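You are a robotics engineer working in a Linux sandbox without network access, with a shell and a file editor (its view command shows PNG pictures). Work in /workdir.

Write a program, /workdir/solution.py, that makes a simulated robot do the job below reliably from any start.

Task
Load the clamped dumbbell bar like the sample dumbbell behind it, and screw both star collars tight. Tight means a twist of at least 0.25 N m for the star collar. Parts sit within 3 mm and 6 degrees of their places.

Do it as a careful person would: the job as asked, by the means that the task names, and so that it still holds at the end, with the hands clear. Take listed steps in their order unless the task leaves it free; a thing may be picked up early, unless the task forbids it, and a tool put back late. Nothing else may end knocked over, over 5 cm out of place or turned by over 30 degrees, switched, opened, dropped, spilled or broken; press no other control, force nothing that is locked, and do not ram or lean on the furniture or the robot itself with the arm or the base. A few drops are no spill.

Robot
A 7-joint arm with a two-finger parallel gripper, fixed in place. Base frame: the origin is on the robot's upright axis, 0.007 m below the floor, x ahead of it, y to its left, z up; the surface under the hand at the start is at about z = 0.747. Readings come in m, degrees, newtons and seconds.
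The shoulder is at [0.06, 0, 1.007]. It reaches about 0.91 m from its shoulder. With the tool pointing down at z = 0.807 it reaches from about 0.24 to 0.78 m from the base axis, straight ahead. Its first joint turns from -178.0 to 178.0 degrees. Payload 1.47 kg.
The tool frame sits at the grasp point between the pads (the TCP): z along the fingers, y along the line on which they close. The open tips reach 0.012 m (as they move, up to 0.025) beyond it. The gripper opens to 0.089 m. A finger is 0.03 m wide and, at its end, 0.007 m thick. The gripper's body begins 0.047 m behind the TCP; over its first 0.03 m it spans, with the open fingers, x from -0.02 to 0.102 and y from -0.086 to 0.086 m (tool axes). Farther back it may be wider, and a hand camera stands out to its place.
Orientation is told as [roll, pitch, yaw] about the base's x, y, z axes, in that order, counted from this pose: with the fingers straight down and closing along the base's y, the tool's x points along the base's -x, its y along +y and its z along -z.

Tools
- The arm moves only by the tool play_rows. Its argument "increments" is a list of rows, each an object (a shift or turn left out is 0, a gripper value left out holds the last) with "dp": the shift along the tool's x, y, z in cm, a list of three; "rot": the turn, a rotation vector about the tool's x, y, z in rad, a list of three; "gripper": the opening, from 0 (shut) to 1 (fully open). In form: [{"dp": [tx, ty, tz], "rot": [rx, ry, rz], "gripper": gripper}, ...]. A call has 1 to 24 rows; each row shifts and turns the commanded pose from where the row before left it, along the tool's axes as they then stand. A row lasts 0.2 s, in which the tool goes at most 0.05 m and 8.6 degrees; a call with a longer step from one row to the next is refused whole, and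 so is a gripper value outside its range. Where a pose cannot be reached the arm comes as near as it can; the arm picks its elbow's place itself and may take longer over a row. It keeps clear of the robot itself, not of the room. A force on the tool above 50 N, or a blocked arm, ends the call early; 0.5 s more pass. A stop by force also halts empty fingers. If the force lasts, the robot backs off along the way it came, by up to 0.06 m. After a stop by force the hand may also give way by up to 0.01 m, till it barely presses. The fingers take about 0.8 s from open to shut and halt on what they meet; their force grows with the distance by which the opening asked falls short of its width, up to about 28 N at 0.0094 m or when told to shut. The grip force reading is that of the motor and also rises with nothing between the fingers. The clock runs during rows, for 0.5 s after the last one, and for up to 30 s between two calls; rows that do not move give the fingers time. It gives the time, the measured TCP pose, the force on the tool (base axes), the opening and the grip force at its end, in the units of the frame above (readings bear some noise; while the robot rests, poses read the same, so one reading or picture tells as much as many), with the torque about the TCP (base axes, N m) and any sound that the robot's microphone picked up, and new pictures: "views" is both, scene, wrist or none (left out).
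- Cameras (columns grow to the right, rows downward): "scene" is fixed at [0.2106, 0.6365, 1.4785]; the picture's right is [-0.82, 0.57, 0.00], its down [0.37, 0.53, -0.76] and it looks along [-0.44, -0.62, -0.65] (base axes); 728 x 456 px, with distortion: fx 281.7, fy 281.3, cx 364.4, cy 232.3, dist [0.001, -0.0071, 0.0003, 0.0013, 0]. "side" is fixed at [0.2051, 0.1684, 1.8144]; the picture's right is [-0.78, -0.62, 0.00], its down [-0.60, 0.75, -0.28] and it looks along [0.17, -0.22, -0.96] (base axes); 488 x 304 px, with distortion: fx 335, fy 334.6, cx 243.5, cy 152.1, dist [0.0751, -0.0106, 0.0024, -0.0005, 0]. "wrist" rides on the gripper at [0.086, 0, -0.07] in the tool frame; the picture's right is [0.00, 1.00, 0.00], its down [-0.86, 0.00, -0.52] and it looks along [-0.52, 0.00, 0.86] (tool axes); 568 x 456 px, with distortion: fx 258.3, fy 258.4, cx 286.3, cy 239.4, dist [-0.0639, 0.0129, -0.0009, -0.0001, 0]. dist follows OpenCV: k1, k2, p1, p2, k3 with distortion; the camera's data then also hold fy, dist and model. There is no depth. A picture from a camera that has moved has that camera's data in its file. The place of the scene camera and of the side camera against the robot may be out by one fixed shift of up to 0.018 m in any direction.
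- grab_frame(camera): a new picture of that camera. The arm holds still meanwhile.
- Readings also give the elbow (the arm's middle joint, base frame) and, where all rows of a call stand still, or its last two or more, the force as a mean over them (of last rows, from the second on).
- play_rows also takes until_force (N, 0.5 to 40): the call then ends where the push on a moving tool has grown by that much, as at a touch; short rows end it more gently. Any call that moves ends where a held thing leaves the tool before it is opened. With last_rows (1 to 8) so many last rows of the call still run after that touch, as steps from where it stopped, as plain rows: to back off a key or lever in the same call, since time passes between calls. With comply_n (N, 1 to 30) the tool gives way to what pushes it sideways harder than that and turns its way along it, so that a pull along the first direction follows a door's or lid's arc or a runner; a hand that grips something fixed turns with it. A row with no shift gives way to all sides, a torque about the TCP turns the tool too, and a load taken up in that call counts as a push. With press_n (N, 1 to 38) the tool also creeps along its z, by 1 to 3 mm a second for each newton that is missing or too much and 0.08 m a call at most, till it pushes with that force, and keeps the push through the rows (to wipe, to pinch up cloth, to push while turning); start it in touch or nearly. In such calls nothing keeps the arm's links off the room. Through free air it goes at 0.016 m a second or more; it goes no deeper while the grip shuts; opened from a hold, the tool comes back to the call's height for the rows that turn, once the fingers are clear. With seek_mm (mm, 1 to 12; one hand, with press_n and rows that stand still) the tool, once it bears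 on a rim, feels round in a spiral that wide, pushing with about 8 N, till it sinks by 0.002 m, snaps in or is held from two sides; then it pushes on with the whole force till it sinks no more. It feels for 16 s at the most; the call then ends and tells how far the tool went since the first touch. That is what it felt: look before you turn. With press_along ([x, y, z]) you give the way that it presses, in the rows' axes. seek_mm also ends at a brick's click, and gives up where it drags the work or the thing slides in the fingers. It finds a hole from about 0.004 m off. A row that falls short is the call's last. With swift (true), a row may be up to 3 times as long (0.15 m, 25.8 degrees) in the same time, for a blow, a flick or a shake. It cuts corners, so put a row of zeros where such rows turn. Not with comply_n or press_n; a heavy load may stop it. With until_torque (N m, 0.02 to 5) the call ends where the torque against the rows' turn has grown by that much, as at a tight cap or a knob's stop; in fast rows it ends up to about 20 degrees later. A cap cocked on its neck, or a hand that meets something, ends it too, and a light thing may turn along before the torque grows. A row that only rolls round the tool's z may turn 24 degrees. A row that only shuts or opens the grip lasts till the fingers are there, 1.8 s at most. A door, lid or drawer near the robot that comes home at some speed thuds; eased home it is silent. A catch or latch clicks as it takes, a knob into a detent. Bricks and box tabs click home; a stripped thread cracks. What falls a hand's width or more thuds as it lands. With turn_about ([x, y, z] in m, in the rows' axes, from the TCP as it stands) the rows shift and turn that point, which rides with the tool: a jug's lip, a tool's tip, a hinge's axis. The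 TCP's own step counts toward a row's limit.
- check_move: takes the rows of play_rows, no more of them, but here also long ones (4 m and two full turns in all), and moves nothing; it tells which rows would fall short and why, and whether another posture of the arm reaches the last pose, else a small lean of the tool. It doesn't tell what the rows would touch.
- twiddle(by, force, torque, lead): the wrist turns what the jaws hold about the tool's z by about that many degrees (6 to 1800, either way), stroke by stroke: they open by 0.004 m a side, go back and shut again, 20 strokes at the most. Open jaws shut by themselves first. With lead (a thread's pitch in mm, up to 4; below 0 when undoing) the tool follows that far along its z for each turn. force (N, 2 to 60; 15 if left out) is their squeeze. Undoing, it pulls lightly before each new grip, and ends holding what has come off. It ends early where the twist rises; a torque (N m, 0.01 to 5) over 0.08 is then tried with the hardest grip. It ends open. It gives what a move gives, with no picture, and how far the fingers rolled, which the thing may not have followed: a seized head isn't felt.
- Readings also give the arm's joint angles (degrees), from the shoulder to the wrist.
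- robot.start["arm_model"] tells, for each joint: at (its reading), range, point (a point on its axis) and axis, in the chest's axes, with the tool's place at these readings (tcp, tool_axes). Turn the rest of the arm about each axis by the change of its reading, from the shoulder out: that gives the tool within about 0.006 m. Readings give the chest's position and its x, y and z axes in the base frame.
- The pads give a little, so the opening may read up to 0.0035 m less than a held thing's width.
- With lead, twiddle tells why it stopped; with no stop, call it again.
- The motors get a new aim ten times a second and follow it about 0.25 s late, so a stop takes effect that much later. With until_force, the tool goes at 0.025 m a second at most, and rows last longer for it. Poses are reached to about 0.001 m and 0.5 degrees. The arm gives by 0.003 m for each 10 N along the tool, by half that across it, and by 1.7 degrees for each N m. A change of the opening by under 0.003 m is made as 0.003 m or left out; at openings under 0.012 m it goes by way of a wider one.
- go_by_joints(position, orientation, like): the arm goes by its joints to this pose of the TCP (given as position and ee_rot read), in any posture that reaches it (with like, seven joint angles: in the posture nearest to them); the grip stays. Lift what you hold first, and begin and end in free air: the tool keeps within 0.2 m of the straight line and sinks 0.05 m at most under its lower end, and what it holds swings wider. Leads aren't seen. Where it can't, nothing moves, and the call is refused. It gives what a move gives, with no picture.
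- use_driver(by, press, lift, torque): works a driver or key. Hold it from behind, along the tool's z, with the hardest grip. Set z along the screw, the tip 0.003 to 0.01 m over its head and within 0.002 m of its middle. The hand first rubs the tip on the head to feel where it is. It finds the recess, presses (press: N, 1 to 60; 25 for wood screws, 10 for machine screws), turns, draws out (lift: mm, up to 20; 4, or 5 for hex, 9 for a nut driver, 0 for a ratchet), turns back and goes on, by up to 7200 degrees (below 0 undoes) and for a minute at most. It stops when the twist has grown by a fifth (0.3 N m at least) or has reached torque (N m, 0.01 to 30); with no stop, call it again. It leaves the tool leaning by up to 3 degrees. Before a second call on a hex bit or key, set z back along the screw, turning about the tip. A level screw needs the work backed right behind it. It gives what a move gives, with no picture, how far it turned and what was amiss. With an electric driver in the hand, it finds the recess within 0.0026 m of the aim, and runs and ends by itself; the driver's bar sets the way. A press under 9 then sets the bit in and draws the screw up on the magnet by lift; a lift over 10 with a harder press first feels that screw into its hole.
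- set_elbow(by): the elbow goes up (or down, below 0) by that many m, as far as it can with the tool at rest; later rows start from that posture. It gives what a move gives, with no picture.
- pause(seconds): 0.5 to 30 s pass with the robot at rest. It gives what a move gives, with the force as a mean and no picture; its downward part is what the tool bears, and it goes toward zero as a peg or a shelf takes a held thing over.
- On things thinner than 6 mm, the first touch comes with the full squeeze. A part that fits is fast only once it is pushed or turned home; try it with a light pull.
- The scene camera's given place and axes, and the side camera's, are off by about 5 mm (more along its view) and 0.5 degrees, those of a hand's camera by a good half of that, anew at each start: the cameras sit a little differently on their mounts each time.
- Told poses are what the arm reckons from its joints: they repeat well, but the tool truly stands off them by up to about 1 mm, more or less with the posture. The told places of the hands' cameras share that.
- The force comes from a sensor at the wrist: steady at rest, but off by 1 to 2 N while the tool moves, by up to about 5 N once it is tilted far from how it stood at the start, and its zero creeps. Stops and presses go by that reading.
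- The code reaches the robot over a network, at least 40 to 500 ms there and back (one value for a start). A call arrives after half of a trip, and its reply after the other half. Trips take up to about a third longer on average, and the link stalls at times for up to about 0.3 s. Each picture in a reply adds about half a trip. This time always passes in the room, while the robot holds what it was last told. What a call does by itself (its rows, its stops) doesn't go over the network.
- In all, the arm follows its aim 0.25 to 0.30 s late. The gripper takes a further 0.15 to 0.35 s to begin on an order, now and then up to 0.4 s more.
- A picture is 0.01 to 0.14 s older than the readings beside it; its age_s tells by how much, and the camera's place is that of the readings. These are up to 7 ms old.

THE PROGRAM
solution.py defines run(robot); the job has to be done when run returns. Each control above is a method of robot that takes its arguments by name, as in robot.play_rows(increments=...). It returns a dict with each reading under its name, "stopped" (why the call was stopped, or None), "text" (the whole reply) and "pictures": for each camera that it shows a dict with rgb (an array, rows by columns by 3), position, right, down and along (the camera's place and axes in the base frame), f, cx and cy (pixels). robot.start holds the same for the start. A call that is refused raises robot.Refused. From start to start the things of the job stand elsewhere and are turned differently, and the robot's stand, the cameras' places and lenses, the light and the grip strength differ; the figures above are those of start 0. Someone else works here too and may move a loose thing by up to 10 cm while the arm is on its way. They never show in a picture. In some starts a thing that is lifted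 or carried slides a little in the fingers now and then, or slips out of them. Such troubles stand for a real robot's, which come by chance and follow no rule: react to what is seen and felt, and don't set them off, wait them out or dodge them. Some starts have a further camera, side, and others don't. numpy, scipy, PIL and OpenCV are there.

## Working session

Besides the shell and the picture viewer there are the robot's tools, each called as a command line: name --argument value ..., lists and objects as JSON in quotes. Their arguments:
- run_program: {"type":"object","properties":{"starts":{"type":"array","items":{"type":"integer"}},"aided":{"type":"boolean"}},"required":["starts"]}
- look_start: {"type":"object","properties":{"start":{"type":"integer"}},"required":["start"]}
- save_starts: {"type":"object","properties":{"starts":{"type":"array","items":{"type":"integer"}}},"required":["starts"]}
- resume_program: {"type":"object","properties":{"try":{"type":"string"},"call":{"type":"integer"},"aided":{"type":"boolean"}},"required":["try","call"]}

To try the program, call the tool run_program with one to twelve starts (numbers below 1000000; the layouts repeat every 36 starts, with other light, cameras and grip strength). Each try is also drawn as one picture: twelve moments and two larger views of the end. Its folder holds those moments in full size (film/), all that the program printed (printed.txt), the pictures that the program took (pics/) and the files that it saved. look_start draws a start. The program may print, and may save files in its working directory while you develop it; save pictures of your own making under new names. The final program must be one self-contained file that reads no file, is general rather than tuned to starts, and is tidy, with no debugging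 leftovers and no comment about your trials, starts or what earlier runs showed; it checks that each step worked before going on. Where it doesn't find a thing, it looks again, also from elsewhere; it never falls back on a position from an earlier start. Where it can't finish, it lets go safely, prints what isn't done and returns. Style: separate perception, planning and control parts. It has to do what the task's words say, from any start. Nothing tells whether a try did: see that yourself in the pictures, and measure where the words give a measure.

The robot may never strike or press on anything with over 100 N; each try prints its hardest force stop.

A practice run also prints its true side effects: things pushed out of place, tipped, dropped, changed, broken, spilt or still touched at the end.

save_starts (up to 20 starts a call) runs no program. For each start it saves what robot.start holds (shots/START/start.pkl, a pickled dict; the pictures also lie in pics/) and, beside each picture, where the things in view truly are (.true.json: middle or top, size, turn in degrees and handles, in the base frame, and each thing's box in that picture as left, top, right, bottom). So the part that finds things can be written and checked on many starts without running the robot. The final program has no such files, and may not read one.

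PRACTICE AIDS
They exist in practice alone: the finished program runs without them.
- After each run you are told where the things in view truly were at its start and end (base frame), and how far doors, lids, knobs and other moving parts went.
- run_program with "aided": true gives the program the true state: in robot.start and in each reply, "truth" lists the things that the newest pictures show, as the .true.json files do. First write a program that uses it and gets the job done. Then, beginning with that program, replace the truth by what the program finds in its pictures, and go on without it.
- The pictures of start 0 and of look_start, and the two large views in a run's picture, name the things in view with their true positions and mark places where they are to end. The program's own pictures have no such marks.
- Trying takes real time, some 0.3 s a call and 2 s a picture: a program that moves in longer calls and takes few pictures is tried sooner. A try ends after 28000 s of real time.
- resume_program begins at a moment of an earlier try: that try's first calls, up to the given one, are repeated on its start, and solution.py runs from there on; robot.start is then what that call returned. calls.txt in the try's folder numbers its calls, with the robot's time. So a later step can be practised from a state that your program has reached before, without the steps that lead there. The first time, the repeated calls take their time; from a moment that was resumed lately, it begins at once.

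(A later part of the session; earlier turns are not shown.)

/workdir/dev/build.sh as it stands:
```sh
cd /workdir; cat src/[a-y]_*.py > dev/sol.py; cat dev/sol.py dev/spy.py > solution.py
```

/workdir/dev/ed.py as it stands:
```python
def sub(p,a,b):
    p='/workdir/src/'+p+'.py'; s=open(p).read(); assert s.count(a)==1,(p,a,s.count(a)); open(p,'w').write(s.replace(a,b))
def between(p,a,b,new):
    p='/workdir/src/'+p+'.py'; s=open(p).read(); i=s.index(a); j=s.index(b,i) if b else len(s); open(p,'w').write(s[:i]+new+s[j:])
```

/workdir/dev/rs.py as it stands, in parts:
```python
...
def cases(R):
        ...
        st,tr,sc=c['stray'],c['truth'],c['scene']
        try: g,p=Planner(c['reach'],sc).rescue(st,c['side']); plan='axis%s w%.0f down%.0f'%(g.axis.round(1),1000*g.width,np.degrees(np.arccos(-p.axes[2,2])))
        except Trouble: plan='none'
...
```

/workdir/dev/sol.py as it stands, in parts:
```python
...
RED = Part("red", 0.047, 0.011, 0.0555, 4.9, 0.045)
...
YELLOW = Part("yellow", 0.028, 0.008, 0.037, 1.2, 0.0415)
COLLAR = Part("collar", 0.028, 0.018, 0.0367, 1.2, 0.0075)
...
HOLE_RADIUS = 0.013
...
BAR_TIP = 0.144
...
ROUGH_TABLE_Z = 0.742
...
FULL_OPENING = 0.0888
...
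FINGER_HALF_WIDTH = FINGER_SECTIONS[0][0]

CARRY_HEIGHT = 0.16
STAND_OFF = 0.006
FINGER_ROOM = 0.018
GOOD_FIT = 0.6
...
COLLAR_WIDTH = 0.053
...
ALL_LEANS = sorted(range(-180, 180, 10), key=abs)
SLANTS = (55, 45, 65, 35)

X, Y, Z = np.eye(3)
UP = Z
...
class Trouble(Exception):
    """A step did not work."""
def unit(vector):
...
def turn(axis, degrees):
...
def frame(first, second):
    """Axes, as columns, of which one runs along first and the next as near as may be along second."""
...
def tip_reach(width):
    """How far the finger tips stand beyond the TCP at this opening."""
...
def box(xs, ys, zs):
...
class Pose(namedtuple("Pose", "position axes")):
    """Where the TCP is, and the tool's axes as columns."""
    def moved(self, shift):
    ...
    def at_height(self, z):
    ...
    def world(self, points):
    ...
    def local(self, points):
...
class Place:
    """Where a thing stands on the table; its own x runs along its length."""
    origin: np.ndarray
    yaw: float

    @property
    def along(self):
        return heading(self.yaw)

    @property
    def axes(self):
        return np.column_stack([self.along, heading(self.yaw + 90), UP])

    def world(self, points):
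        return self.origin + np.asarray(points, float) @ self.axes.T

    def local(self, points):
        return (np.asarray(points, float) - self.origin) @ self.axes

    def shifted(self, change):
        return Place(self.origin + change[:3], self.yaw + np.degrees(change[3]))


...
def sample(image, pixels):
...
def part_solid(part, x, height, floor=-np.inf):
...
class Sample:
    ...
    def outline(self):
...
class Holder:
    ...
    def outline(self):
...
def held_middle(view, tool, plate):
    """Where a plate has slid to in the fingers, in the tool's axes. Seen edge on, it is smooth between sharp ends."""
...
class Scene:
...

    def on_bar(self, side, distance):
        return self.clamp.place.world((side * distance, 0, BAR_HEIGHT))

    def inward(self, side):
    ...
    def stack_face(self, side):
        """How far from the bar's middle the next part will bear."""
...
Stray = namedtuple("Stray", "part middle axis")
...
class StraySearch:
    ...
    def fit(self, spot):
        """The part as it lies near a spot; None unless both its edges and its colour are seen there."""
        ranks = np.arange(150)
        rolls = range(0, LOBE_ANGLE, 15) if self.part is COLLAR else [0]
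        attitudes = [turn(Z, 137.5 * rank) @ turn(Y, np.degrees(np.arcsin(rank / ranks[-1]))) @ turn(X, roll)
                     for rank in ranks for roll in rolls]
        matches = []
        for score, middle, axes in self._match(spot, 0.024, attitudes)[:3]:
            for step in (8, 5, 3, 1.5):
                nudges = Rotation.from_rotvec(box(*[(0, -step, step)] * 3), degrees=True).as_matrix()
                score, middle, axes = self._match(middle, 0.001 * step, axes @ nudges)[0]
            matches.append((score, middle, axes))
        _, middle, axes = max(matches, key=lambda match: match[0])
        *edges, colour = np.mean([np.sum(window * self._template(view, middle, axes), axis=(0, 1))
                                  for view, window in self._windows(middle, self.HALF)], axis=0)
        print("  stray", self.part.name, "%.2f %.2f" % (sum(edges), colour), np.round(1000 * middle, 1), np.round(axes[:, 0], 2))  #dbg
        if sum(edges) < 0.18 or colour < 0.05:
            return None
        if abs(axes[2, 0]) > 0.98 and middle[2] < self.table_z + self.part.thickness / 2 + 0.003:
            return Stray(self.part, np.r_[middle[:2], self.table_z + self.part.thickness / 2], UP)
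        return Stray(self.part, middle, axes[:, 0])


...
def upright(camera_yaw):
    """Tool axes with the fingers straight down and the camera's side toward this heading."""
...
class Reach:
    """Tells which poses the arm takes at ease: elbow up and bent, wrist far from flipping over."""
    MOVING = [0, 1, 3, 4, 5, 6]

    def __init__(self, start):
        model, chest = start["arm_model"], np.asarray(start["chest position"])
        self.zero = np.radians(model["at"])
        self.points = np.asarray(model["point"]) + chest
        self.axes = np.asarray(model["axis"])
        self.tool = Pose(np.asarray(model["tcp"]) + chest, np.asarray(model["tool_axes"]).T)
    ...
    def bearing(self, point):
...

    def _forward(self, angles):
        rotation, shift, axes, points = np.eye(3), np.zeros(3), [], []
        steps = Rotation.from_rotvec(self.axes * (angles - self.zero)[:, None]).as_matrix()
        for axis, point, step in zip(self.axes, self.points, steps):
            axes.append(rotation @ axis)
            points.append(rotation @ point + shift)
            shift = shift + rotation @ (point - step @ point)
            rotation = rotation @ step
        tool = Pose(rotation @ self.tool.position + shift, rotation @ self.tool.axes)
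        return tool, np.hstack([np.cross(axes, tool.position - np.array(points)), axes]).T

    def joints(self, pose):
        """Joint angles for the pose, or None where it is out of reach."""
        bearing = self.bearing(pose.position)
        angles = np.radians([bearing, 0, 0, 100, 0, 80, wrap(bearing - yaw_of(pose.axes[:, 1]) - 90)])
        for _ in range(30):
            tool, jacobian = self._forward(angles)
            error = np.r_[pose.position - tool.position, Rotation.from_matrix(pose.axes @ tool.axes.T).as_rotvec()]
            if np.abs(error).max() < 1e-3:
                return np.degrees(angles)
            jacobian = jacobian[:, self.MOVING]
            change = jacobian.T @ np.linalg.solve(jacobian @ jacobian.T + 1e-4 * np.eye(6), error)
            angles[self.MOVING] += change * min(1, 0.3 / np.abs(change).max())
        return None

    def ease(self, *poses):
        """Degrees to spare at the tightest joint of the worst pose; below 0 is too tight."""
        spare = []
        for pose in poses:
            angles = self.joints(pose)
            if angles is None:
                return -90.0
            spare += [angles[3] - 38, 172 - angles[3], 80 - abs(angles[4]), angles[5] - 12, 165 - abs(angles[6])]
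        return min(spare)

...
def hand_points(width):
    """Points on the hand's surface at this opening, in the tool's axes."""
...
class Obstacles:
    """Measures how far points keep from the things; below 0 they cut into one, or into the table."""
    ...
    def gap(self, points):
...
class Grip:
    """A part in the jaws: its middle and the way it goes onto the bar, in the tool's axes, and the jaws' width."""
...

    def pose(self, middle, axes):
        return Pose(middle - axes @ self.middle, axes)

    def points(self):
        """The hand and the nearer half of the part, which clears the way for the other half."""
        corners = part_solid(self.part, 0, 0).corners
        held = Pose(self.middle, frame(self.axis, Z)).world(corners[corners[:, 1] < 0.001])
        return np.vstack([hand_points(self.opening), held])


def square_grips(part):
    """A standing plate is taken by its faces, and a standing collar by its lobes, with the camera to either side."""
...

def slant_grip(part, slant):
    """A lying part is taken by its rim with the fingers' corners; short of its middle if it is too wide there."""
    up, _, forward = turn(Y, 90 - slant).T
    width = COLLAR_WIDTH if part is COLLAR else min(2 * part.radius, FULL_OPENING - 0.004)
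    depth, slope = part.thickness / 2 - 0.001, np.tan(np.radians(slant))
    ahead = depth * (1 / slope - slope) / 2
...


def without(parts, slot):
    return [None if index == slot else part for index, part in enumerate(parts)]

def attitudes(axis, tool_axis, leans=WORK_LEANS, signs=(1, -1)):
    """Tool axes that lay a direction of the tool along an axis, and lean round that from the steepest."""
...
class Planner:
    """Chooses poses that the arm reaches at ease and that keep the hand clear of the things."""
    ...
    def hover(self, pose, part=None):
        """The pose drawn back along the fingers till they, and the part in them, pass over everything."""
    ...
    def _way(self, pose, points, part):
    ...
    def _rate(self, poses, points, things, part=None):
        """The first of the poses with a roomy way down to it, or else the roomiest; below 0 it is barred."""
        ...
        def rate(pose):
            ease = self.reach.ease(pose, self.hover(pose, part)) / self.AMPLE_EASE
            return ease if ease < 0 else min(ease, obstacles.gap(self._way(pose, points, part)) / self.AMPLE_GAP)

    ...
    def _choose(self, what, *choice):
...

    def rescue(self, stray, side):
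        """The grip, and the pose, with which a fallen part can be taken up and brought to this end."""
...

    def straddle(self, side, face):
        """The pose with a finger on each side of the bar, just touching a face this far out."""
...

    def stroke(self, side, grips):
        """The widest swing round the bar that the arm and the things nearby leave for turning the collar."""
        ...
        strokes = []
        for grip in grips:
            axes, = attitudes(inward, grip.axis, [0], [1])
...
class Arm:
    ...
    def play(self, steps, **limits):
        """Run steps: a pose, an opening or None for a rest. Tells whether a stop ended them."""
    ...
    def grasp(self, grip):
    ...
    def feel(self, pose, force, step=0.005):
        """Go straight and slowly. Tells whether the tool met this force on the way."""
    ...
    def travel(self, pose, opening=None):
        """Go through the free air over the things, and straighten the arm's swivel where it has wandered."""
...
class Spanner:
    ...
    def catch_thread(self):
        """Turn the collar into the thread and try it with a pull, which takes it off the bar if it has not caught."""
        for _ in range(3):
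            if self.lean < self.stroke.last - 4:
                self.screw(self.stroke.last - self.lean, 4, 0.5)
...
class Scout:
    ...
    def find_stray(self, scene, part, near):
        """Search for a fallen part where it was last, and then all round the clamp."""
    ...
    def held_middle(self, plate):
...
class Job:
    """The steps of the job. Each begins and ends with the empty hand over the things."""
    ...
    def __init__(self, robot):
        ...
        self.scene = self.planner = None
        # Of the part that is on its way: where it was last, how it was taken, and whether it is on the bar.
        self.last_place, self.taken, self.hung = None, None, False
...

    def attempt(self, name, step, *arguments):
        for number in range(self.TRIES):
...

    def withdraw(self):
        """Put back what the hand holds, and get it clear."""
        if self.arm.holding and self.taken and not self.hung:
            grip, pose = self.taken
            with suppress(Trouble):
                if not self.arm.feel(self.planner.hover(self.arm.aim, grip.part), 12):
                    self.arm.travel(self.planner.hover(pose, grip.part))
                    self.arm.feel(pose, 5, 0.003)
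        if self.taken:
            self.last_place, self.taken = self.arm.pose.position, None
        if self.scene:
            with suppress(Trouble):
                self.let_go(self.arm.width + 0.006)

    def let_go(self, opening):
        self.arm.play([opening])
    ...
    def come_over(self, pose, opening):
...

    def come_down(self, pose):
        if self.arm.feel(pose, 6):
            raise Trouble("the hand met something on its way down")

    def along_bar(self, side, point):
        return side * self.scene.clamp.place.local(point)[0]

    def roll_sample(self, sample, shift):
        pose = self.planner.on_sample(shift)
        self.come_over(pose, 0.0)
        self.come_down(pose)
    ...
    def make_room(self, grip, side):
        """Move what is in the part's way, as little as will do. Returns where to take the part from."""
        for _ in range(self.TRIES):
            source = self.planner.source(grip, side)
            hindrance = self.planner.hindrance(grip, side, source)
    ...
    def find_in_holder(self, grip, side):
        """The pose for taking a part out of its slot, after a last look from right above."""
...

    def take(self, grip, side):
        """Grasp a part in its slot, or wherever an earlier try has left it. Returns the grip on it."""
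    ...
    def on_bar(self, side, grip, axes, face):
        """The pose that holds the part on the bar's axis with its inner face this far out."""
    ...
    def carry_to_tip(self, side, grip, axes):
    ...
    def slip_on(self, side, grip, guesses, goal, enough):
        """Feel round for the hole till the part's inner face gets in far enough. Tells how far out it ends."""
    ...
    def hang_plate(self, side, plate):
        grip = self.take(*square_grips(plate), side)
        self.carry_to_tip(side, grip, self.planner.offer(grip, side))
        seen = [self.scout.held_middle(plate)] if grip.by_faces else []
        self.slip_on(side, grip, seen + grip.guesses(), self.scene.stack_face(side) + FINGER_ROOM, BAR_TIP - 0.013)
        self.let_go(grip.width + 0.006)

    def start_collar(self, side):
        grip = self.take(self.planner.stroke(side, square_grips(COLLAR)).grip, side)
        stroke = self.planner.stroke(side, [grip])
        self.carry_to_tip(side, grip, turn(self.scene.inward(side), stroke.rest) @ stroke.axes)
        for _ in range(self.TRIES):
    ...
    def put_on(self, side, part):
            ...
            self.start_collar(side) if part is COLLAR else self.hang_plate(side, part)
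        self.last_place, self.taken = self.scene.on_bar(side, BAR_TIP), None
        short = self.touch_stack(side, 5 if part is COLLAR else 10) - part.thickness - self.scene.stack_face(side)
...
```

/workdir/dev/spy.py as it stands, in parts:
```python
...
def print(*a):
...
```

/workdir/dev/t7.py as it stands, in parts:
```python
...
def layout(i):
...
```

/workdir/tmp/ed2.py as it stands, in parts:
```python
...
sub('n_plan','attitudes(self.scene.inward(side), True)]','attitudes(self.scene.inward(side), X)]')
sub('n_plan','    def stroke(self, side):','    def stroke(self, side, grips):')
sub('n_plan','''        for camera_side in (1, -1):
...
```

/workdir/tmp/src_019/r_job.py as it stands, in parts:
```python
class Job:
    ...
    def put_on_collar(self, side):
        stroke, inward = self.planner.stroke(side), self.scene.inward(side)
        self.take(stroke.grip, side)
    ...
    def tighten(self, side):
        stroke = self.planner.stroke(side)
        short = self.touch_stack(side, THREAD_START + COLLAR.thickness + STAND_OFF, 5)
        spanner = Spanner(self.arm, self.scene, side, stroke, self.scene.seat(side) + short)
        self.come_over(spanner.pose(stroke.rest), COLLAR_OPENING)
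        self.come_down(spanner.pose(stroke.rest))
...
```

```bash
cd /workdir && cp -r src tmp/src_023 && cat > tmp/e.py <<'E'
from ed import *
sub('a_head','SLANTS = (55, 45, 65, 35)\n','')
sub('a_head','CARRY_HEIGHT = 0.16\n','CARRY_HEIGHT = 0.16\nWRIST_HEIGHT = 0.19\n')
sub('n_plan','''    def pose(self, middle, axes):
        return Pose(middle - axes @ self.middle, axes)

    def points(self):
        """The hand and the nearer half of the part, which clears the way for the other half."""
        corners = part_solid(self.part, 0, 0).corners
        held = Pose(self.middle, frame(self.axis, Z)).world(corners[corners[:, 1] < 0.001])
        return np.vstack([hand_points(self.opening), held])
''','''    def pose(self, middle, axes):
        return Pose(middle - axes @ self.middle, axes)

    def part_points(self):
        """The nearer half of the part, which clears the way for the other half."""
        corners = part_solid(self.part, 0, 0).corners
        return Pose(self.middle, frame(self.axis, Z)).world(corners[corners[:, 1] < 0.001])

    def points(self):
        return np.vstack([hand_points(self.opening), self.part_points()])
''')
sub('n_plan','''    @property
    def by_faces(self):
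        return self.axis[1] != 0

''','')
between('n_plan','def slant_grip','def without','''def corner_grip(part, slant, depth, aside, width):
    """A lying part is taken with the lower corners of the slanted fingers, this deep under its upper face."""
    up = turn(Y, 90 - slant) @ X
    corner = tip_reach(width) * Z - FINGER_HALF_WIDTH * X
    tangent = np.tan(np.radians(slant))
    ahead = min(depth * (1 / tangent - tangent) / 2, FINGER_HALF_WIDTH - 0.002)
    return Grip(part, corner + (depth - part.thickness / 2) * up + ahead * np.cross(up, Y) + aside * Y, -up, width)


def makeshift_grips(part):
    """Grips for moving a fallen part: by a side of its faces, between its hole and its rim, or across its rim."""
    by_faces = [Grip(part, tip_reach(part.thickness) * Z + np.sign(angle) * FINGER_HALF_WIDTH * X
                     + (part.radius - overlap) * turn(Y, angle) @ Z, Y, part.thickness)
                for overlap in (0.02, 0.011) for angle in (0, 45, -45, 90, -90)]
    wall, depth = part.radius - HOLE_RADIUS - (part is COLLAR) * 0.002, min(0.65 * part.thickness, 0.008)
    by_wall = [corner_grip(part, slant, depth, side * (0.01 + wall / 2), wall + 0.001)
               for slant in (45, 35) for side in (1, -1)]
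    across = [corner_grip(part, slant, 0.8 * part.thickness, 0, COLLAR_WIDTH if part is COLLAR else 2 * part.radius)
              for slant in (45, 30, 15, 3) if 2 * part.radius < FULL_OPENING]
    return by_faces + across[:1] + by_wall + across[1:]


''')
between('n_plan','    def rescue(','    def straddle','''    def rescue(self, stray, wanted):
        """The grip, the wanted one if there is room for it, and the pose with which to take up a fallen part."""
        clamp, options = Obstacles([self.scene.clamp]), []
        for grip in [wanted, *makeshift_grips(stray.part)]:
            poses = (grip.pose(stray.middle, axes) for axes in attitudes(stray.axis, grip.axis, ALL_LEANS)
                     if axes[2, 2] < -0.45)
            poses = (pose for pose in poses
                     if clamp.gap(self._way(pose.moved(0.003 * UP), grip.part_points(), grip.part)) > -0.003)
            options.append((*self._rate(poses, hand_points(grip.opening), self.scene.things, grip.part), grip))
            if options[-1][0] > self.CRAMPED:
                break
        rating, pose, grip = max(options, key=lambda option: option[0])
        if rating < -0.1:
            raise Trouble(f"there is no room to take up the fallen {stray.part.name} part")
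        return grip, pose

    def _free_spots(self):
        """Spots on the table beyond the bar's tips where the hand can work straight down, the roomiest first."""
        clamp = self.scene.clamp.place
        behind = np.sign(clamp.local(self.scene.sample.place.origin)[1])
        spots = clamp.world(box((-0.27, -0.24, -0.21, 0.21, 0.24, 0.27), behind * np.arange(0, 0.1, 0.025), (0,)))
        taken = np.vstack([thing.place.world(thing.outline() * (1, 1, 0)) for thing in self.scene.things])
        return sorted((spot for spot in spots
                       if self.reach.ease(self.hover(Pose(spot, upright(self.reach.bearing(spot))), RED)) > 8),
                      key=lambda spot: -np.linalg.norm(taken - spot, axis=1).min())

    def parking(self, grip):
        """The pose that stands the held part up on a free spot, or lays it down there if the grip is too steep."""
        stands = abs(grip.axis[2]) < 0.85
        height = grip.part.radius if stands else grip.part.thickness / 2
        axes, = attitudes(X if stands else -UP, grip.axis, [0], [1])
        poses = [grip.pose(spot + height * UP, turn(UP, yaw) @ axes)
                 for spot in self._free_spots()[:5] for yaw in range(0, 360, 20)]
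        return self._choose("set a part down", poses, hand_points(grip.opening), self.scene.things, grip.part)

    def offer(self, grip, side):
        """The tool's axes for bringing a plate to the bar's tip."""
        middle = self.scene.on_bar(side, BAR_TIP + STAND_OFF + grip.part.thickness / 2)
        poses = [grip.pose(middle, axes) for axes in attitudes(self.scene.inward(side), grip.axis)]
        return self._choose("put a plate on the bar", poses, grip.points(), self.scene.loose, grip.part).axes

''')
sub('m_plan','''        return tool, np.hstack([np.cross(axes, tool.position - np.array(points)), axes]).T
''','''        return tool, np.hstack([np.cross(axes, tool.position - np.array(points)), axes]).T, points[5]
''')
sub('m_plan','''    def _forward(self, angles):
''','''    def _forward(self, angles):
        """The tool's pose, the Jacobian and the wrist's place."""
''')
sub('m_plan','tool, jacobian = self','tool, jacobian, _ = self')
sub('m_plan','''            spare += [angles[3] - 38, 172 - angles[3], 80 - abs(angles[4]), angles[5] - 12, 165 - abs(angles[6])]
''','''            wrist_room = self._forward(np.radians(angles))[2][2] - ROUGH_TABLE_Z - WRIST_HEIGHT
            spare += [angles[3] - 38, 172 - angles[3], 80 - abs(angles[4]), angles[5] - 12, 165 - abs(angles[6]),
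                      500 * wrist_room]
''')
sub('m_plan','elbow up and bent, wrist far from flipping over','elbow up and bent, wrist high and far from flipping over')
sub('d_stray','sum(edges) < 0.18 or colour < 0.05','sum(edges) < 0.16 or colour < 0.01')
between('d_stray','''        if abs(axes[2, 0]) > 0.98''',None,'''        return self._settled(middle, axes[:, 0])

    def _settled(self, middle, axis):
        """On the bare table a part either lies flat or stands upright."""
        height = middle[2] - self.table_z
        if abs(axis[2]) > 0.98 and height < self.part.thickness / 2 + 0.003:
            return Stray(self.part, middle + (self.part.thickness / 2 - height) * UP, UP)
        if abs(axis[2]) < 0.15 and height < self.part.radius + 0.002:
            return Stray(self.part, middle, unit(axis * (1, 1, 0)))
        return Stray(self.part, middle, axis)
''')
between('r_job','''        # Of the part that is on its way''','''    def attempt''','''        # Of the part that is on its way: where it was last, the grip on it, and whether it is on the bar.
        self.last_place, self.grip, self.hung = None, None, False
        self.undone = []

    def run(self):
        self.scene = self.attempt("finding the things", self.scout.survey)
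        self.planner = Planner(self.reach, self.scene)
        sides = self.planner.sides()
        for side in sides:
            for part in self.scene.sample.loads[side]:
                self.load(side, part)
        for side in reversed(sides):
            self.attempt("tightening a collar", self.tighten, side)

    def load(self, side, part):
        """Put a part on; where it is lost for good, go on with another like it."""
        try:
            self.attempt(f"putting on a {part.name} part", self.put_on, side, part)
        except Trouble:
            if self.last_place is None or self.hung:
                raise
            self.undone.append(f"a fallen {part.name} part has not been taken up")
            self.last_place = None
            self.load(side, part)

''')
between('r_job','    def withdraw','    def let_go','''    def withdraw(self):
        """Set down what the hand holds, and get it clear."""
        if self.arm.holding and self.grip and not self.hung:
            with suppress(Trouble):
                self.set_down()
        if self.grip:
            self.last_place, self.grip = self.arm.pose.position, None
        if self.scene:
            with suppress(Trouble):
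                self.let_go(self.arm.width + 0.006)
            with suppress(Trouble):
                self.arm.feel(self.arm.aim.at_height(self.planner.hover(self.arm.aim).position[2]), 12)

''')
between('r_job','    def come_down','    def along_bar','''    def come_down(self, pose):
        """Go down gently, and go on after a stop that nothing touched has caused."""
        for _ in range(3):
            if not self.arm.feel(pose, 6):
                return
            if "near the robot" not in self.arm.reading["stopped"]:
                break
        raise Trouble("the hand met something on its way down")

''')
between('r_job','    def take(','    def on_bar','''    def pick(self, grip, pose):
        self.last_place = pose.world(grip.middle)
        self.come_over(pose, grip.opening)
        self.come_down(pose)
        self.arm.play([None])
        self.arm.grasp(grip)
        self.grip = grip

    def set_down(self):
        """Bring the held part to a free spot of the table."""
        grip, pose = self.grip, self.planner.parking(self.grip)
        if self.arm.feel(self.planner.hover(self.arm.aim, grip.part), 12 + grip.part.weight):
            raise Trouble("the part is caught")
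        self.arm.travel(self.planner.hover(pose.moved(0.012 * UP), grip.part))
        self.come_down(pose.moved(0.012 * UP))
        self.arm.play([None])
        self.arm.feel(pose.moved(-0.008 * UP), 2 + grip.part.weight, 0.001)
        print("  set down", np.round(1000 * (self.arm.pose.position - pose.position), 1), self.arm.force)  #dbg
        self.last_place, self.grip = pose.world(grip.middle), None
        self.let_go(grip.opening)

    def take(self, grip, side):
        """Grasp a part in its slot, or where an earlier try has left it; one that lies badly is first stood up."""
        if self.last_place is None:
            return self.pick(grip, self.find_in_holder(grip, side))
        for _ in range(self.TRIES):
            self.pick(*self.planner.rescue(self.scout.find_stray(self.scene, grip.part, self.last_place), grip))
            print("  rescue", np.round(1000 * self.grip.middle), np.round(self.grip.axis, 2), "w=%.1f" % (1000 * self.arm.width))  #dbg
            if self.grip is grip:
                return None
            self.set_down()
        raise Trouble("the part does not stay upright")

''')
sub('r_job','''        grip = self.take(*square_grips(plate), side)
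        self.carry_to_tip(side, grip, self.planner.offer(grip, side))
        seen = [self.scout.held_middle(plate)] if grip.by_faces else []
        self.slip_on(side, grip, seen + grip.guesses(), self.scene.stack_face(side) + FINGER_ROOM, BAR_TIP - 0.013)
''','''        grip, = square_grips(plate)
        self.take(grip, side)
        self.carry_to_tip(side, grip, self.planner.offer(grip, side))
        guesses = [self.scout.held_middle(plate), *grip.guesses()]
        self.slip_on(side, grip, guesses, self.scene.stack_face(side) + FINGER_ROOM, BAR_TIP - 0.013)
''')
sub('r_job','''        grip = self.take(self.planner.stroke(side, square_grips(COLLAR)).grip, side)
        stroke = self.planner.stroke(side, [grip])
''','''        stroke = self.planner.stroke(side)
        grip = stroke.grip
        self.take(grip, side)
''')
sub('r_job','''        for _ in range(self.TRIES):
            spanner =''','''        for _ in range(3):
            spanner =''')
sub('r_job','self.last_place, self.taken = self.scene','self.last_place, self.grip = self.scene')
sub('r_job','self.planner.stroke(side, square_grips(COLLAR))','self.planner.stroke(side)')
sub('n_plan','def stroke(self, side, grips):','def stroke(self, side):')
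sub('n_plan','        for grip in grips:','        for grip in square_grips(COLLAR):')
between('y_run','    try:',None,'''    job = Job(robot)
    try:
        job.run()
    except Trouble as step:
        job.undone.append(f"the job stopped at {step}, so the bar is not yet like the sample with both collars tight")
    print(f"Not done: {'; '.join(job.undone)}." if job.undone else
          "Both ends are loaded like the sample and both collars are tight.")
''')
E
dev/py tmp/e.py; sh dev/build.sh; sed -i "s/rescue(st,c\['side'\])/rescue(st,square_grips(st.part)[0])/" dev/rs.py; cat > tmp/x.py <<'E'
from rs import *
import time
for s,a in ((98,218),(100,327),(101,41),(99,45),(103,43),(102,121),(96,312),(97,46),(97,181),(97,285),(100,107),(100,264),(101,280),(102,43),(102,414),(103,435)):
    c=[c for c in cases('runs/023_start%d'%s) if c['a']==a][0]; P=Planner(c['reach'],c['scene']); st=c['stray']; t=time.time()
    try:
        g,p=P.rescue(st,square_grips(st.part)[0]); q=P.parking(g)
        print(s,st.part.name,(1000*g.middle).round(),g.axis.round(2),round(1000*g.width),'down%.0f'%np.degrees(np.arccos(-p.axes[2,2])),'gap %.1f'%(1000*Obstacles(P.scene.things).gap(P._way(p,hand_points(g.opening),g.part))),(1000*P.scene.clamp.place.local(q.world(g.middle))).round(),'%.0fs'%(time.time()-t))
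    except Trouble as e: print(s,e)
E
dev/py tmp/x.py
```

```text
98 there is no room to set a part down
100 collar [ 0.  0. 33.] [0. 1. 0.] 18 down1 gap 9.8 [-270.  -25.   28.] 1s
101 red [40.  0. 50.] [0. 1. 0.] 11 down48 gap 7.4 [-270.  -25.   47.] 1s
99 red [34.  0. 44.] [0. 1. 0.] 11 down10 gap 11.3 [210.  -0.  47.] 1s
103 red [34.  0. 44.] [0. 1. 0.] 11 down10 gap 12.6 [-270.  -50.   47.] 1s
102 blue [-14.  22.  24.] [-0.71 -0.    0.71] 24 down45 gap -3.9 [-240.  -50.   36.] 3s
96 there is no room to take up the fallen collar part
97 red [-14.  27.  23.] [-0.71 -0.    0.71] 35 down45 gap 16.2 [-240.  -75.   47.] 1s
97 there is no room to set a part down
97 there is no room to set a part down
100 there is no room to set a part down
100 there is no room to set a part down
101 there is no room to set a part down
102 red [-14.  27.  23.] [-0.71 -0.    0.71] 35 down45 gap 18.2 [-270.  -50.   47.] 1s
102 there is no room to set a part down
103 collar [ 0.  0. 42.] [0. 1. 0.] 18 down20 gap 8.6 [-270.  -50.   28.] 2s
```

```bash
cd /workdir && cat > tmp/e.py <<'E'
from ed import *
between('n_plan','    def parking','    def offer','''    def parking(self, grip):
        """The pose that stands the held part up on a free spot, or else lays it down there."""
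        for axis, height in ((X, grip.part.radius), (-UP, grip.part.thickness / 2)):
            axes, = attitudes(axis, grip.axis, [0], [1])
            poses = [grip.pose(spot + height * UP, turn(UP, yaw) @ axes)
                     for spot in self._free_spots()[:5] for yaw in range(0, 360, 20)]
            with suppress(Trouble):
                return self._choose("let go", poses, hand_points(grip.opening), self.scene.things, grip.part)
        raise Trouble("there is no room to set a part down")

''')
sub('n_plan','for slant in (45, 35) for side','for slant in (52, 45, 35) for side')
sub('n_plan','for slant in (45, 30, 15, 3) if','for slant in (52, 40, 28, 15, 3) if')
sub('n_plan','return ease if ease < 0 else min(ease, obstacles.gap(self._way(pose, points, part)) / self.AMPLE_GAP)','return -np.inf if ease < 0 else min(ease, obstacles.gap(self._way(pose, points, part)) / self.AMPLE_GAP)')
sub('n_plan','if rating < -0.1:','if rating < -0.3:')
E
dev/py tmp/e.py; sh dev/build.sh; dev/py tmp/x.py
```

```text
98 collar [-13.  16.  27.] [-0.57 -0.    0.82] 14 down27 gap 5.6 [210. -25.   9.] 4s
100 collar [ 0.  0. 33.] [0. 1. 0.] 18 down1 gap 9.8 [-270.  -25.   28.] 1s
101 red [40.  0. 50.] [0. 1. 0.] 11 down48 gap 7.4 [-270.  -25.   47.] 1s
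99 red [34.  0. 44.] [0. 1. 0.] 11 down10 gap 11.3 [210.  -0.  47.] 1s
103 red [34.  0. 44.] [0. 1. 0.] 11 down10 gap 12.6 [-270.  -50.   47.] 1s
102 there is no room to take up the fallen blue part
96 there is no room to take up the fallen collar part
97 red [-15.  27.  22.] [-0.79 -0.    0.62] 35 down52 gap 20.0 [-240.  -75.   47.] 1s
97 yellow [-14.   0.  19.] [-0.79 -0.    0.62] 56 down52 gap 12.9 [-240.  -75.   28.] 1s
97 collar [-17.  16.  24.] [-0.79 -0.    0.62] 14 down54 gap 6.2 [-240.  -75.   28.] 2s
100 blue [-12.  22.  25.] [-0.57 -0.    0.82] 24 down38 gap 5.4 [-270.  -25.    4.] 3s
100 collar [-13.   0.  16.] [-0.79 -0.    0.62] 53 down44 gap 4.9 [-270.  -25.   28.] 1s
101 there is no room to set a part down
102 red [-15.  27.  22.] [-0.79 -0.    0.62] 35 down52 gap 18.1 [-270.  -50.   47.] 1s
102 collar [-16. -16.  26.] [-0.71 -0.    0.71] 14 down45 gap 9.9 [-270.  -50.    9.] 3s
103 collar [ 0.  0. 42.] [0. 1. 0.] 18 down20 gap 8.6 [-270.  -50.   28.] 2s
```

```bash
cd /workdir && sed -n 1,22p dev/t7.py; cat > dev/t18.py <<'E'
import sys; A=sys.argv[1]; sys.argv[1]='[]'
from t7 import *
for i in eval(A):
    reach,sc=layout(i); P=Planner(reach,sc); o=[len(P._free_spots())]
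    for part in (RED,YELLOW,COLLAR):
        g=makeshift_grips(part)[-1]; sq=square_grips(part)[0]; s=part.name[0]
        try:
            for k in range(4):
                q=P.parking(g); st=Stray(part,q.world(g.middle),q.axes@g.axis); s+='_' if abs(st.axis[2])>0.5 else '|'
                if k==0: s+=str((1000*sc.clamp.place.local(st.middle))[:2].round())
                g,p=P.rescue(st,sq)
                if g is sq: break
        except Trouble as e: s+=' FAIL '+str(e)[20:28]
        o.append(s)
    print(i,*o,flush=True)
E
(OMP_NUM_THREADS=1 dev/py dev/t18.py 'range(18)' > tmp/a.txt 2>&1 &  OMP_NUM_THREADS=1 dev/py dev/t18.py 'range(18,36)' > tmp/b.txt 2>&1; wait); cat tmp/a.txt tmp/b.txt | sed 's/  */ /g;s/\.//g'
```

```text
import sys,pickle,time; sys.path.insert(0,'dev')
import sol; from sol import *
L=pickle.load(open('dev/layouts.pkl','rb')); N={p.name:p for p in (*PLATES,COLLAR)}; N[None]=None
FULL=[RED,RED,BLUE,BLUE,YELLOW,COLLAR]
last=[0]; fb=sol.first_or_best
def spy(o,r):
    x=fb(o,r); last[0]=x[0]; return x
sol.first_or_best=spy
def tl(ax,r=None):
    r=last[0] if r is None else r
    return '%d'%round(np.degrees(np.arccos(min(1,-ax[2,2]))))+('(%.1f)'%r if r<0.5 else '')
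def layout(i):
    l=L[i]; reach=Reach(pickle.load(open(f'shots/{i}/start.pkl','rb')))
    sc=Scene(Clamp(Place(*l['clamp'])),Sample(Place(*l['sample']),{-1:FULL,1:FULL}),[Holder(Place(o,y),[N[n] for n in ps],[N[n] for n in ps]) for o,y,ps in l['holders']])
    return sc,Planner(reach,sc)
if __name__=='__main__':
  if len(sys.argv)>2: FULL=[{p.name[0]:p for p in (*PLATES,COLLAR)}[c] for c in sys.argv[2]]
  for i in eval(sys.argv[1]):
    t0=time.time(); sc,P=layout(i); out=[]
    try:
      for side in P.sides():
        out.append('|')
Traceback (most recent call last):
 File "/workdir/dev/t18py", line 4, in <module>
 reach,sc=layout(i); P=Planner(reach,sc); o=[len(P_free_spots())]
 ~~~~~~~~~~~~~^^
 File "/workdir/dev/solpy", line 1125, in _free_spots
 clamp = selfsceneclampplace
 ^^^^^^^^^^^^^^^^
AttributeError: 'Planner' object has no attribute 'clamp'
Traceback (most recent call last):
 File "/workdir/dev/t18py", line 4, in <module>
 reach,sc=layout(i); P=Planner(reach,sc); o=[len(P_free_spots())]
 ~~~~~~~~~~~~~^^
 File "/workdir/dev/solpy", line 1125, in _free_spots
 clamp = selfsceneclampplace
 ^^^^^^^^^^^^^^^^
AttributeError: 'Planner' object has no attribute 'clamp'
```

```bash
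cd /workdir && wc -l src/*.py && cat dev/build.sh && cat src/a_head.py && cat src/m_plan.py
```

```text
  198 src/a_head.py
  145 src/b_percept.py
  300 src/c_fit.py
  163 src/d_stray.py
  121 src/m_plan.py
  306 src/n_plan.py
  190 src/p_arm.py
  157 src/q_scout.py
  281 src/r_job.py
   11 src/y_run.py
 1872 total
cd /workdir; cat src/[a-y]_*.py > dev/sol.py; cat dev/sol.py dev/spy.py > solution.py
"""Load the clamped dumbbell bar like the sample and screw both star collars tight.

Lengths are in m, forces in N, torques in N m and angles in degrees, all in the base frame.
"""
from collections import namedtuple
from contextlib import suppress
from dataclasses import dataclass, field, replace
from functools import lru_cache
from itertools import groupby, product

import cv2
import numpy as np
from scipy.ndimage import map_coordinates
from scipy.optimize import least_squares
from scipy.spatial import ConvexHull
from scipy.spatial.transform import Rotation

# ======================================================================================
# Shapes of the things and of the hand
# ======================================================================================

# stand: height of the middle over the table while in the holder.
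# reach: distance of the TCP from the middle while the part is held.
Part = namedtuple("Part", "name radius thickness stand weight reach")
RED = Part("red", 0.047, 0.011, 0.0555, 4.9, 0.045)
BLUE = Part("blue", 0.036, 0.009, 0.045, 2.45, 0.042)
YELLOW = Part("yellow", 0.028, 0.008, 0.037, 1.2, 0.0415)
COLLAR = Part("collar", 0.028, 0.018, 0.0367, 1.2, 0.0075)
PLATES = (RED, BLUE, YELLOW)
BEVEL = 0.001
HOLE_RADIUS = 0.013
LOBE_HEIGHT = 0.0068

SLOTS = (np.arange(6) - 2.5) * 0.044
HOLDER_HALF = (0.132, 0.0455)
HOLDER_BOARD = 0.008
HOLDER_WALLS = 0.028

BAR_HEIGHT = 0.095
BAR_RADIUS = 0.0125
BAR_SHOULDER = 0.070
BAR_TIP = 0.144
THREAD_START = 0.136
THREAD_PITCH = 0.006
CLAMP_FOOT = (0.055, 0.050, 0.008)
CLAMP_HEAD = (0.024, 0.031, 0.120)
CLAMP_NECK = 0.072
CLAMP_BEVEL = 0.002
GRIP_RADIUS = 0.0145
BAR_SECTIONS = ((0.026, 0.062, GRIP_RADIUS), (0.062, BAR_SHOULDER, 0.022), (BAR_SHOULDER, BAR_TIP, BAR_RADIUS))

ROUGH_TABLE_Z = 0.742

CAMERA_IN_TOOL = np.array([0.0855, -0.001, -0.0707])
CAMERA_PITCH = 31.1
RIM_HALO = 0.0007
SIGHT_ABOVE_MIDDLE = 8
FULL_OPENING = 0.0888
# Half width, inner and outer distance from the pad, least and greatest distance from the tip.
FINGER_SECTIONS = ((0.015, 0.0, 0.007, 0.0, 0.038), (0.008, 0.0, 0.014, 0.010, 0.038),
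                   (0.018, 0.003, 0.026, 0.038, 0.055), (0.018, 0.003, 0.042, 0.052, 0.085))
PALM = ((-0.02, 0.02), (-0.05, 0.05), (-0.077, -0.047))
HOUSING = ((-0.04, 0.04), (-0.065, 0.065), (-0.16, -0.077))
CAMERA_BOX = ((0.02, 0.11), (-0.04, 0.04), (-0.11, -0.06))
WRIST = ((-0.045, 0.045), (-0.045, 0.045), (-0.30, -0.16))

FINGER_HALF_WIDTH = FINGER_SECTIONS[0][0]

CARRY_HEIGHT = 0.16
WRIST_HEIGHT = 0.19
STAND_OFF = 0.006
FINGER_ROOM = 0.018
GOOD_FIT = 0.6
TIGHT = 0.5
SAMPLE_ROLL = 0.018
STRADDLE_OPENING = 0.033
COLLAR_WIDTH = 0.053
COLLAR_OPENING = 0.064
COLLAR_OFFSET = 0.008
LOBE_ANGLE = 60
LOOK_LEANS = (0, 8, -8, 16, -16, 24, -24, 32)
WORK_LEANS = sorted(range(-36, 37, 6), key=abs)
ALL_LEANS = sorted(range(-180, 180, 10), key=abs)

X, Y, Z = np.eye(3)
UP = Z
TOOL_AT_ZERO = np.diag([-1.0, 1.0, -1.0])


class Trouble(Exception):
    """A step did not work."""


def unit(vector):
    vector = np.asarray(vector, float)
    return vector / np.linalg.norm(vector, axis=-1, keepdims=True)


def turn(axis, degrees):
    return Rotation.from_rotvec(unit(axis) * np.radians(degrees)).as_matrix()


def frame(first, second):
    """Axes, as columns, of which one runs along first and the next as near as may be along second."""
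    third = unit(np.cross(first, second))
    return np.column_stack([first, np.cross(third, first), third])


def heading(degrees):
    return np.array([np.cos(np.radians(degrees)), np.sin(np.radians(degrees)), 0.0])


def yaw_of(vector):
    return float(np.degrees(np.arctan2(vector[1], vector[0])))


def tip_reach(width):
    """How far the finger tips stand beyond the TCP at this opening."""
    return np.sqrt(0.055 ** 2 - (width / 2 - 0.009) ** 2) - 0.030


def frame_length(part):
    return 1.6 * part.radius + 0.012


def finger_blocks(width):
    """The x, y and z ranges, in the tool's axes, of the blades, ribs and links of both fingers."""
    pad, tip = width / 2, tip_reach(width)
    return [((-half, half), (side * (pad + inner), side * (pad + outer)), (tip - root, tip - end))
            for side in (-1, 1) for half, inner, outer, end, root in FINGER_SECTIONS]


def box(xs, ys, zs):
    return np.array(list(product(xs, ys, zs)), float)


def block(half_x, half_y, bottom, top, bevel=0.0):
    """Corners of an upright block with bevelled edges."""
    sizes = np.array([half_x, half_y, (top - bottom) / 2]) - bevel * (1 - np.eye(3))
    return np.vstack([box(*np.outer(size, (-1, 1))) for size in sizes]) + (top + bottom) / 2 * UP


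def ring(x, radius, height, angles):
    """Points on a circle round an axis along x; the angles count from the top."""
    angles = np.radians(angles)
    return np.c_[np.full(len(angles), x), radius * np.sin(angles), height + radius * np.cos(angles)]


def disc(x0, x1, radius, height):
    """Corners of a cylinder with bevelled edges that lies along x."""
    x0, x1 = sorted((x0, x1))
    return np.vstack([ring(x, r, height, np.arange(0, 360, 7.5)) for x, r in
                      ((x0, radius - BEVEL), (x0 + BEVEL, radius), (x1 - BEVEL, radius), (x1, radius - BEVEL))])


class Pose(namedtuple("Pose", "position axes")):
    """Where the TCP is, and the tool's axes as columns."""

    def moved(self, shift):
        return Pose(self.position + shift, self.axes)

    def swung(self, pivot, axis, degrees):
        rotation = turn(axis, degrees)
        return Pose(pivot + rotation @ (self.position - pivot), rotation @ self.axes)

    def at_height(self, z):
        return self.moved((z - self.position[2]) * UP)

    def world(self, points):
        return self.position + np.asarray(points, float) @ self.axes.T

    def local(self, points):
        return (np.asarray(points, float) - self.position) @ self.axes


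@dataclass
class Place:
    """Where a thing stands on the table; its own x runs along its length."""
    origin: np.ndarray
    yaw: float

    @property
    def along(self):
        return heading(self.yaw)

    @property
    def axes(self):
        return np.column_stack([self.along, heading(self.yaw + 90), UP])

    def world(self, points):
        return self.origin + np.asarray(points, float) @ self.axes.T

    def local(self, points):
        return (np.asarray(points, float) - self.origin) @ self.axes

    def shifted(self, change):
        return Place(self.origin + change[:3], self.yaw + np.degrees(change[3]))



# ======================================================================================
# Planning
# ======================================================================================

def upright(camera_yaw):
    """Tool axes with the fingers straight down and the camera's side toward this heading."""
    return np.column_stack([heading(camera_yaw), heading(camera_yaw - 90), -UP])


def wrap(degrees):
    return (degrees + 180) % 360 - 180


def first_or_best(options, rate):
    """The first option that rates 1 or more, or else the one that rates best, with its rating."""
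    rated = []
    for option in options:
        rated.append((rate(option), option))
        if rated[-1][0] >= 1:
            break
    return max(rated, key=lambda entry: np.floor(5 * entry[0]), default=(-1, None))


class Reach:
    """Tells which poses the arm takes at ease: elbow up and bent, wrist high and far from flipping over."""
    MOVING = [0, 1, 3, 4, 5, 6]

    def __init__(self, start):
        model, chest = start["arm_model"], np.asarray(start["chest position"])
        self.zero = np.radians(model["at"])
        self.points = np.asarray(model["point"]) + chest
        self.axes = np.asarray(model["axis"])
        self.tool = Pose(np.asarray(model["tcp"]) + chest, np.asarray(model["tool_axes"]).T)
        self.shoulder = self.points[0]

    def bearing(self, point):
        return yaw_of(point - self.shoulder)

    def outward(self, point):
        return heading(self.bearing(point))

    def _forward(self, angles):
        """The tool's pose, the Jacobian and the wrist's place."""
        rotation, shift, axes, points = np.eye(3), np.zeros(3), [], []
        steps = Rotation.from_rotvec(self.axes * (angles - self.zero)[:, None]).as_matrix()
        for axis, point, step in zip(self.axes, self.points, steps):
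            axes.append(rotation @ axis)
            points.append(rotation @ point + shift)
            shift = shift + rotation @ (point - step @ point)
            rotation = rotation @ step
        tool = Pose(rotation @ self.tool.position + shift, rotation @ self.tool.axes)
        return tool, np.hstack([np.cross(axes, tool.position - np.array(points)), axes]).T, points[5]

    def joints(self, pose):
        """Joint angles for the pose, or None where it is out of reach."""
        bearing = self.bearing(pose.position)
        angles = np.radians([bearing, 0, 0, 100, 0, 80, wrap(bearing - yaw_of(pose.axes[:, 1]) - 90)])
        for _ in range(30):
            tool, jacobian, _ = self._forward(angles)
            error = np.r_[pose.position - tool.position, Rotation.from_matrix(pose.axes @ tool.axes.T).as_rotvec()]
            if np.abs(error).max() < 1e-3:
                return np.degrees(angles)
            jacobian = jacobian[:, self.MOVING]
            change = jacobian.T @ np.linalg.solve(jacobian @ jacobian.T + 1e-4 * np.eye(6), error)
            angles[self.MOVING] += change * min(1, 0.3 / np.abs(change).max())
        return None

    def ease(self, *poses):
        """Degrees to spare at the tightest joint of the worst pose; below 0 is too tight."""
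        spare = []
        for pose in poses:
            angles = self.joints(pose)
            if angles is None:
                return -90.0
            wrist_room = self._forward(np.radians(angles))[2][2] - ROUGH_TABLE_Z - WRIST_HEIGHT
            spare += [angles[3] - 38, 172 - angles[3], 80 - abs(angles[4]), angles[5] - 12, 165 - abs(angles[6]),
                      500 * wrist_room]
        return min(spare)

    def viewpoint(self, target, distance, camera_yaw, tilt, lean_axis=None):
        """A pose that shows the target above the fingers, leaning as far as the reach calls for."""
        axes = turn(heading(camera_yaw - 90), tilt) @ upright(camera_yaw)
        sight = turn((0, 1, 0), SIGHT_ABOVE_MIDDLE - CAMERA_PITCH) @ UP
        pose = Pose(target - axes @ (CAMERA_IN_TOOL + distance * sight), axes)
        lean_axis = heading(self.bearing(target) - 90) if lean_axis is None else lean_axis
        return first_or_best((pose.swung(target, lean_axis, lean) for lean in LOOK_LEANS),
                             lambda leaning: self.ease(leaning) / 10)[1]

    def arc(self, start, end):
        """Poses from start to end that go round the shoulder and don't wind the wrist past its stop."""
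        def polar(pose):
            bearing = self.bearing(pose.position)
            lean = Rotation.align_vectors([pose.axes[:, 2]], [-UP])[0]
            twist = wrap(yaw_of(lean.inv().apply(pose.axes[:, 0].copy())) - bearing)
            return np.r_[bearing, np.hypot(*(pose.position - self.shoulder)[:2]), pose.position[2], twist,
                         turn(UP, -bearing) @ lean.as_rotvec()]

        def pose_at(bearing, radius, height, twist, *lean):
            axes = turn(UP, bearing) @ Rotation.from_rotvec(lean).as_matrix() @ upright(twist)
            return Pose(self.shoulder + radius * heading(bearing), axes).at_height(height)

        ends = polar(start), polar(end)
        fine = [pose_at(*values) for values in np.linspace(*ends, 13)]
        count = int(np.ceil(12 * max(rows_between(a, b) for a, b in zip(fine, fine[1:])) + 1e-6))
        return [pose_at(*values) for values in np.linspace(*ends, count + 1)[1:]]


def rows_between(start, end, step=0.04, degrees=8.0):
    angle = np.degrees(Rotation.from_matrix(start.axes.T @ end.axes).magnitude())
    return max(np.linalg.norm(end.position - start.position) / step, angle / degrees)


def line(start, end, step=0.03):
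    """Poses on the straight way from start to end, one for each row."""
    count = int(np.ceil(rows_between(start, end, step) + 1e-6))
    twist = Rotation.from_matrix(start.axes.T @ end.axes).as_rotvec()
    return [Pose(start.position + share * (end.position - start.position),
                 start.axes @ Rotation.from_rotvec(share * twist).as_matrix())
            for share in np.arange(1, count + 1) / count]
```

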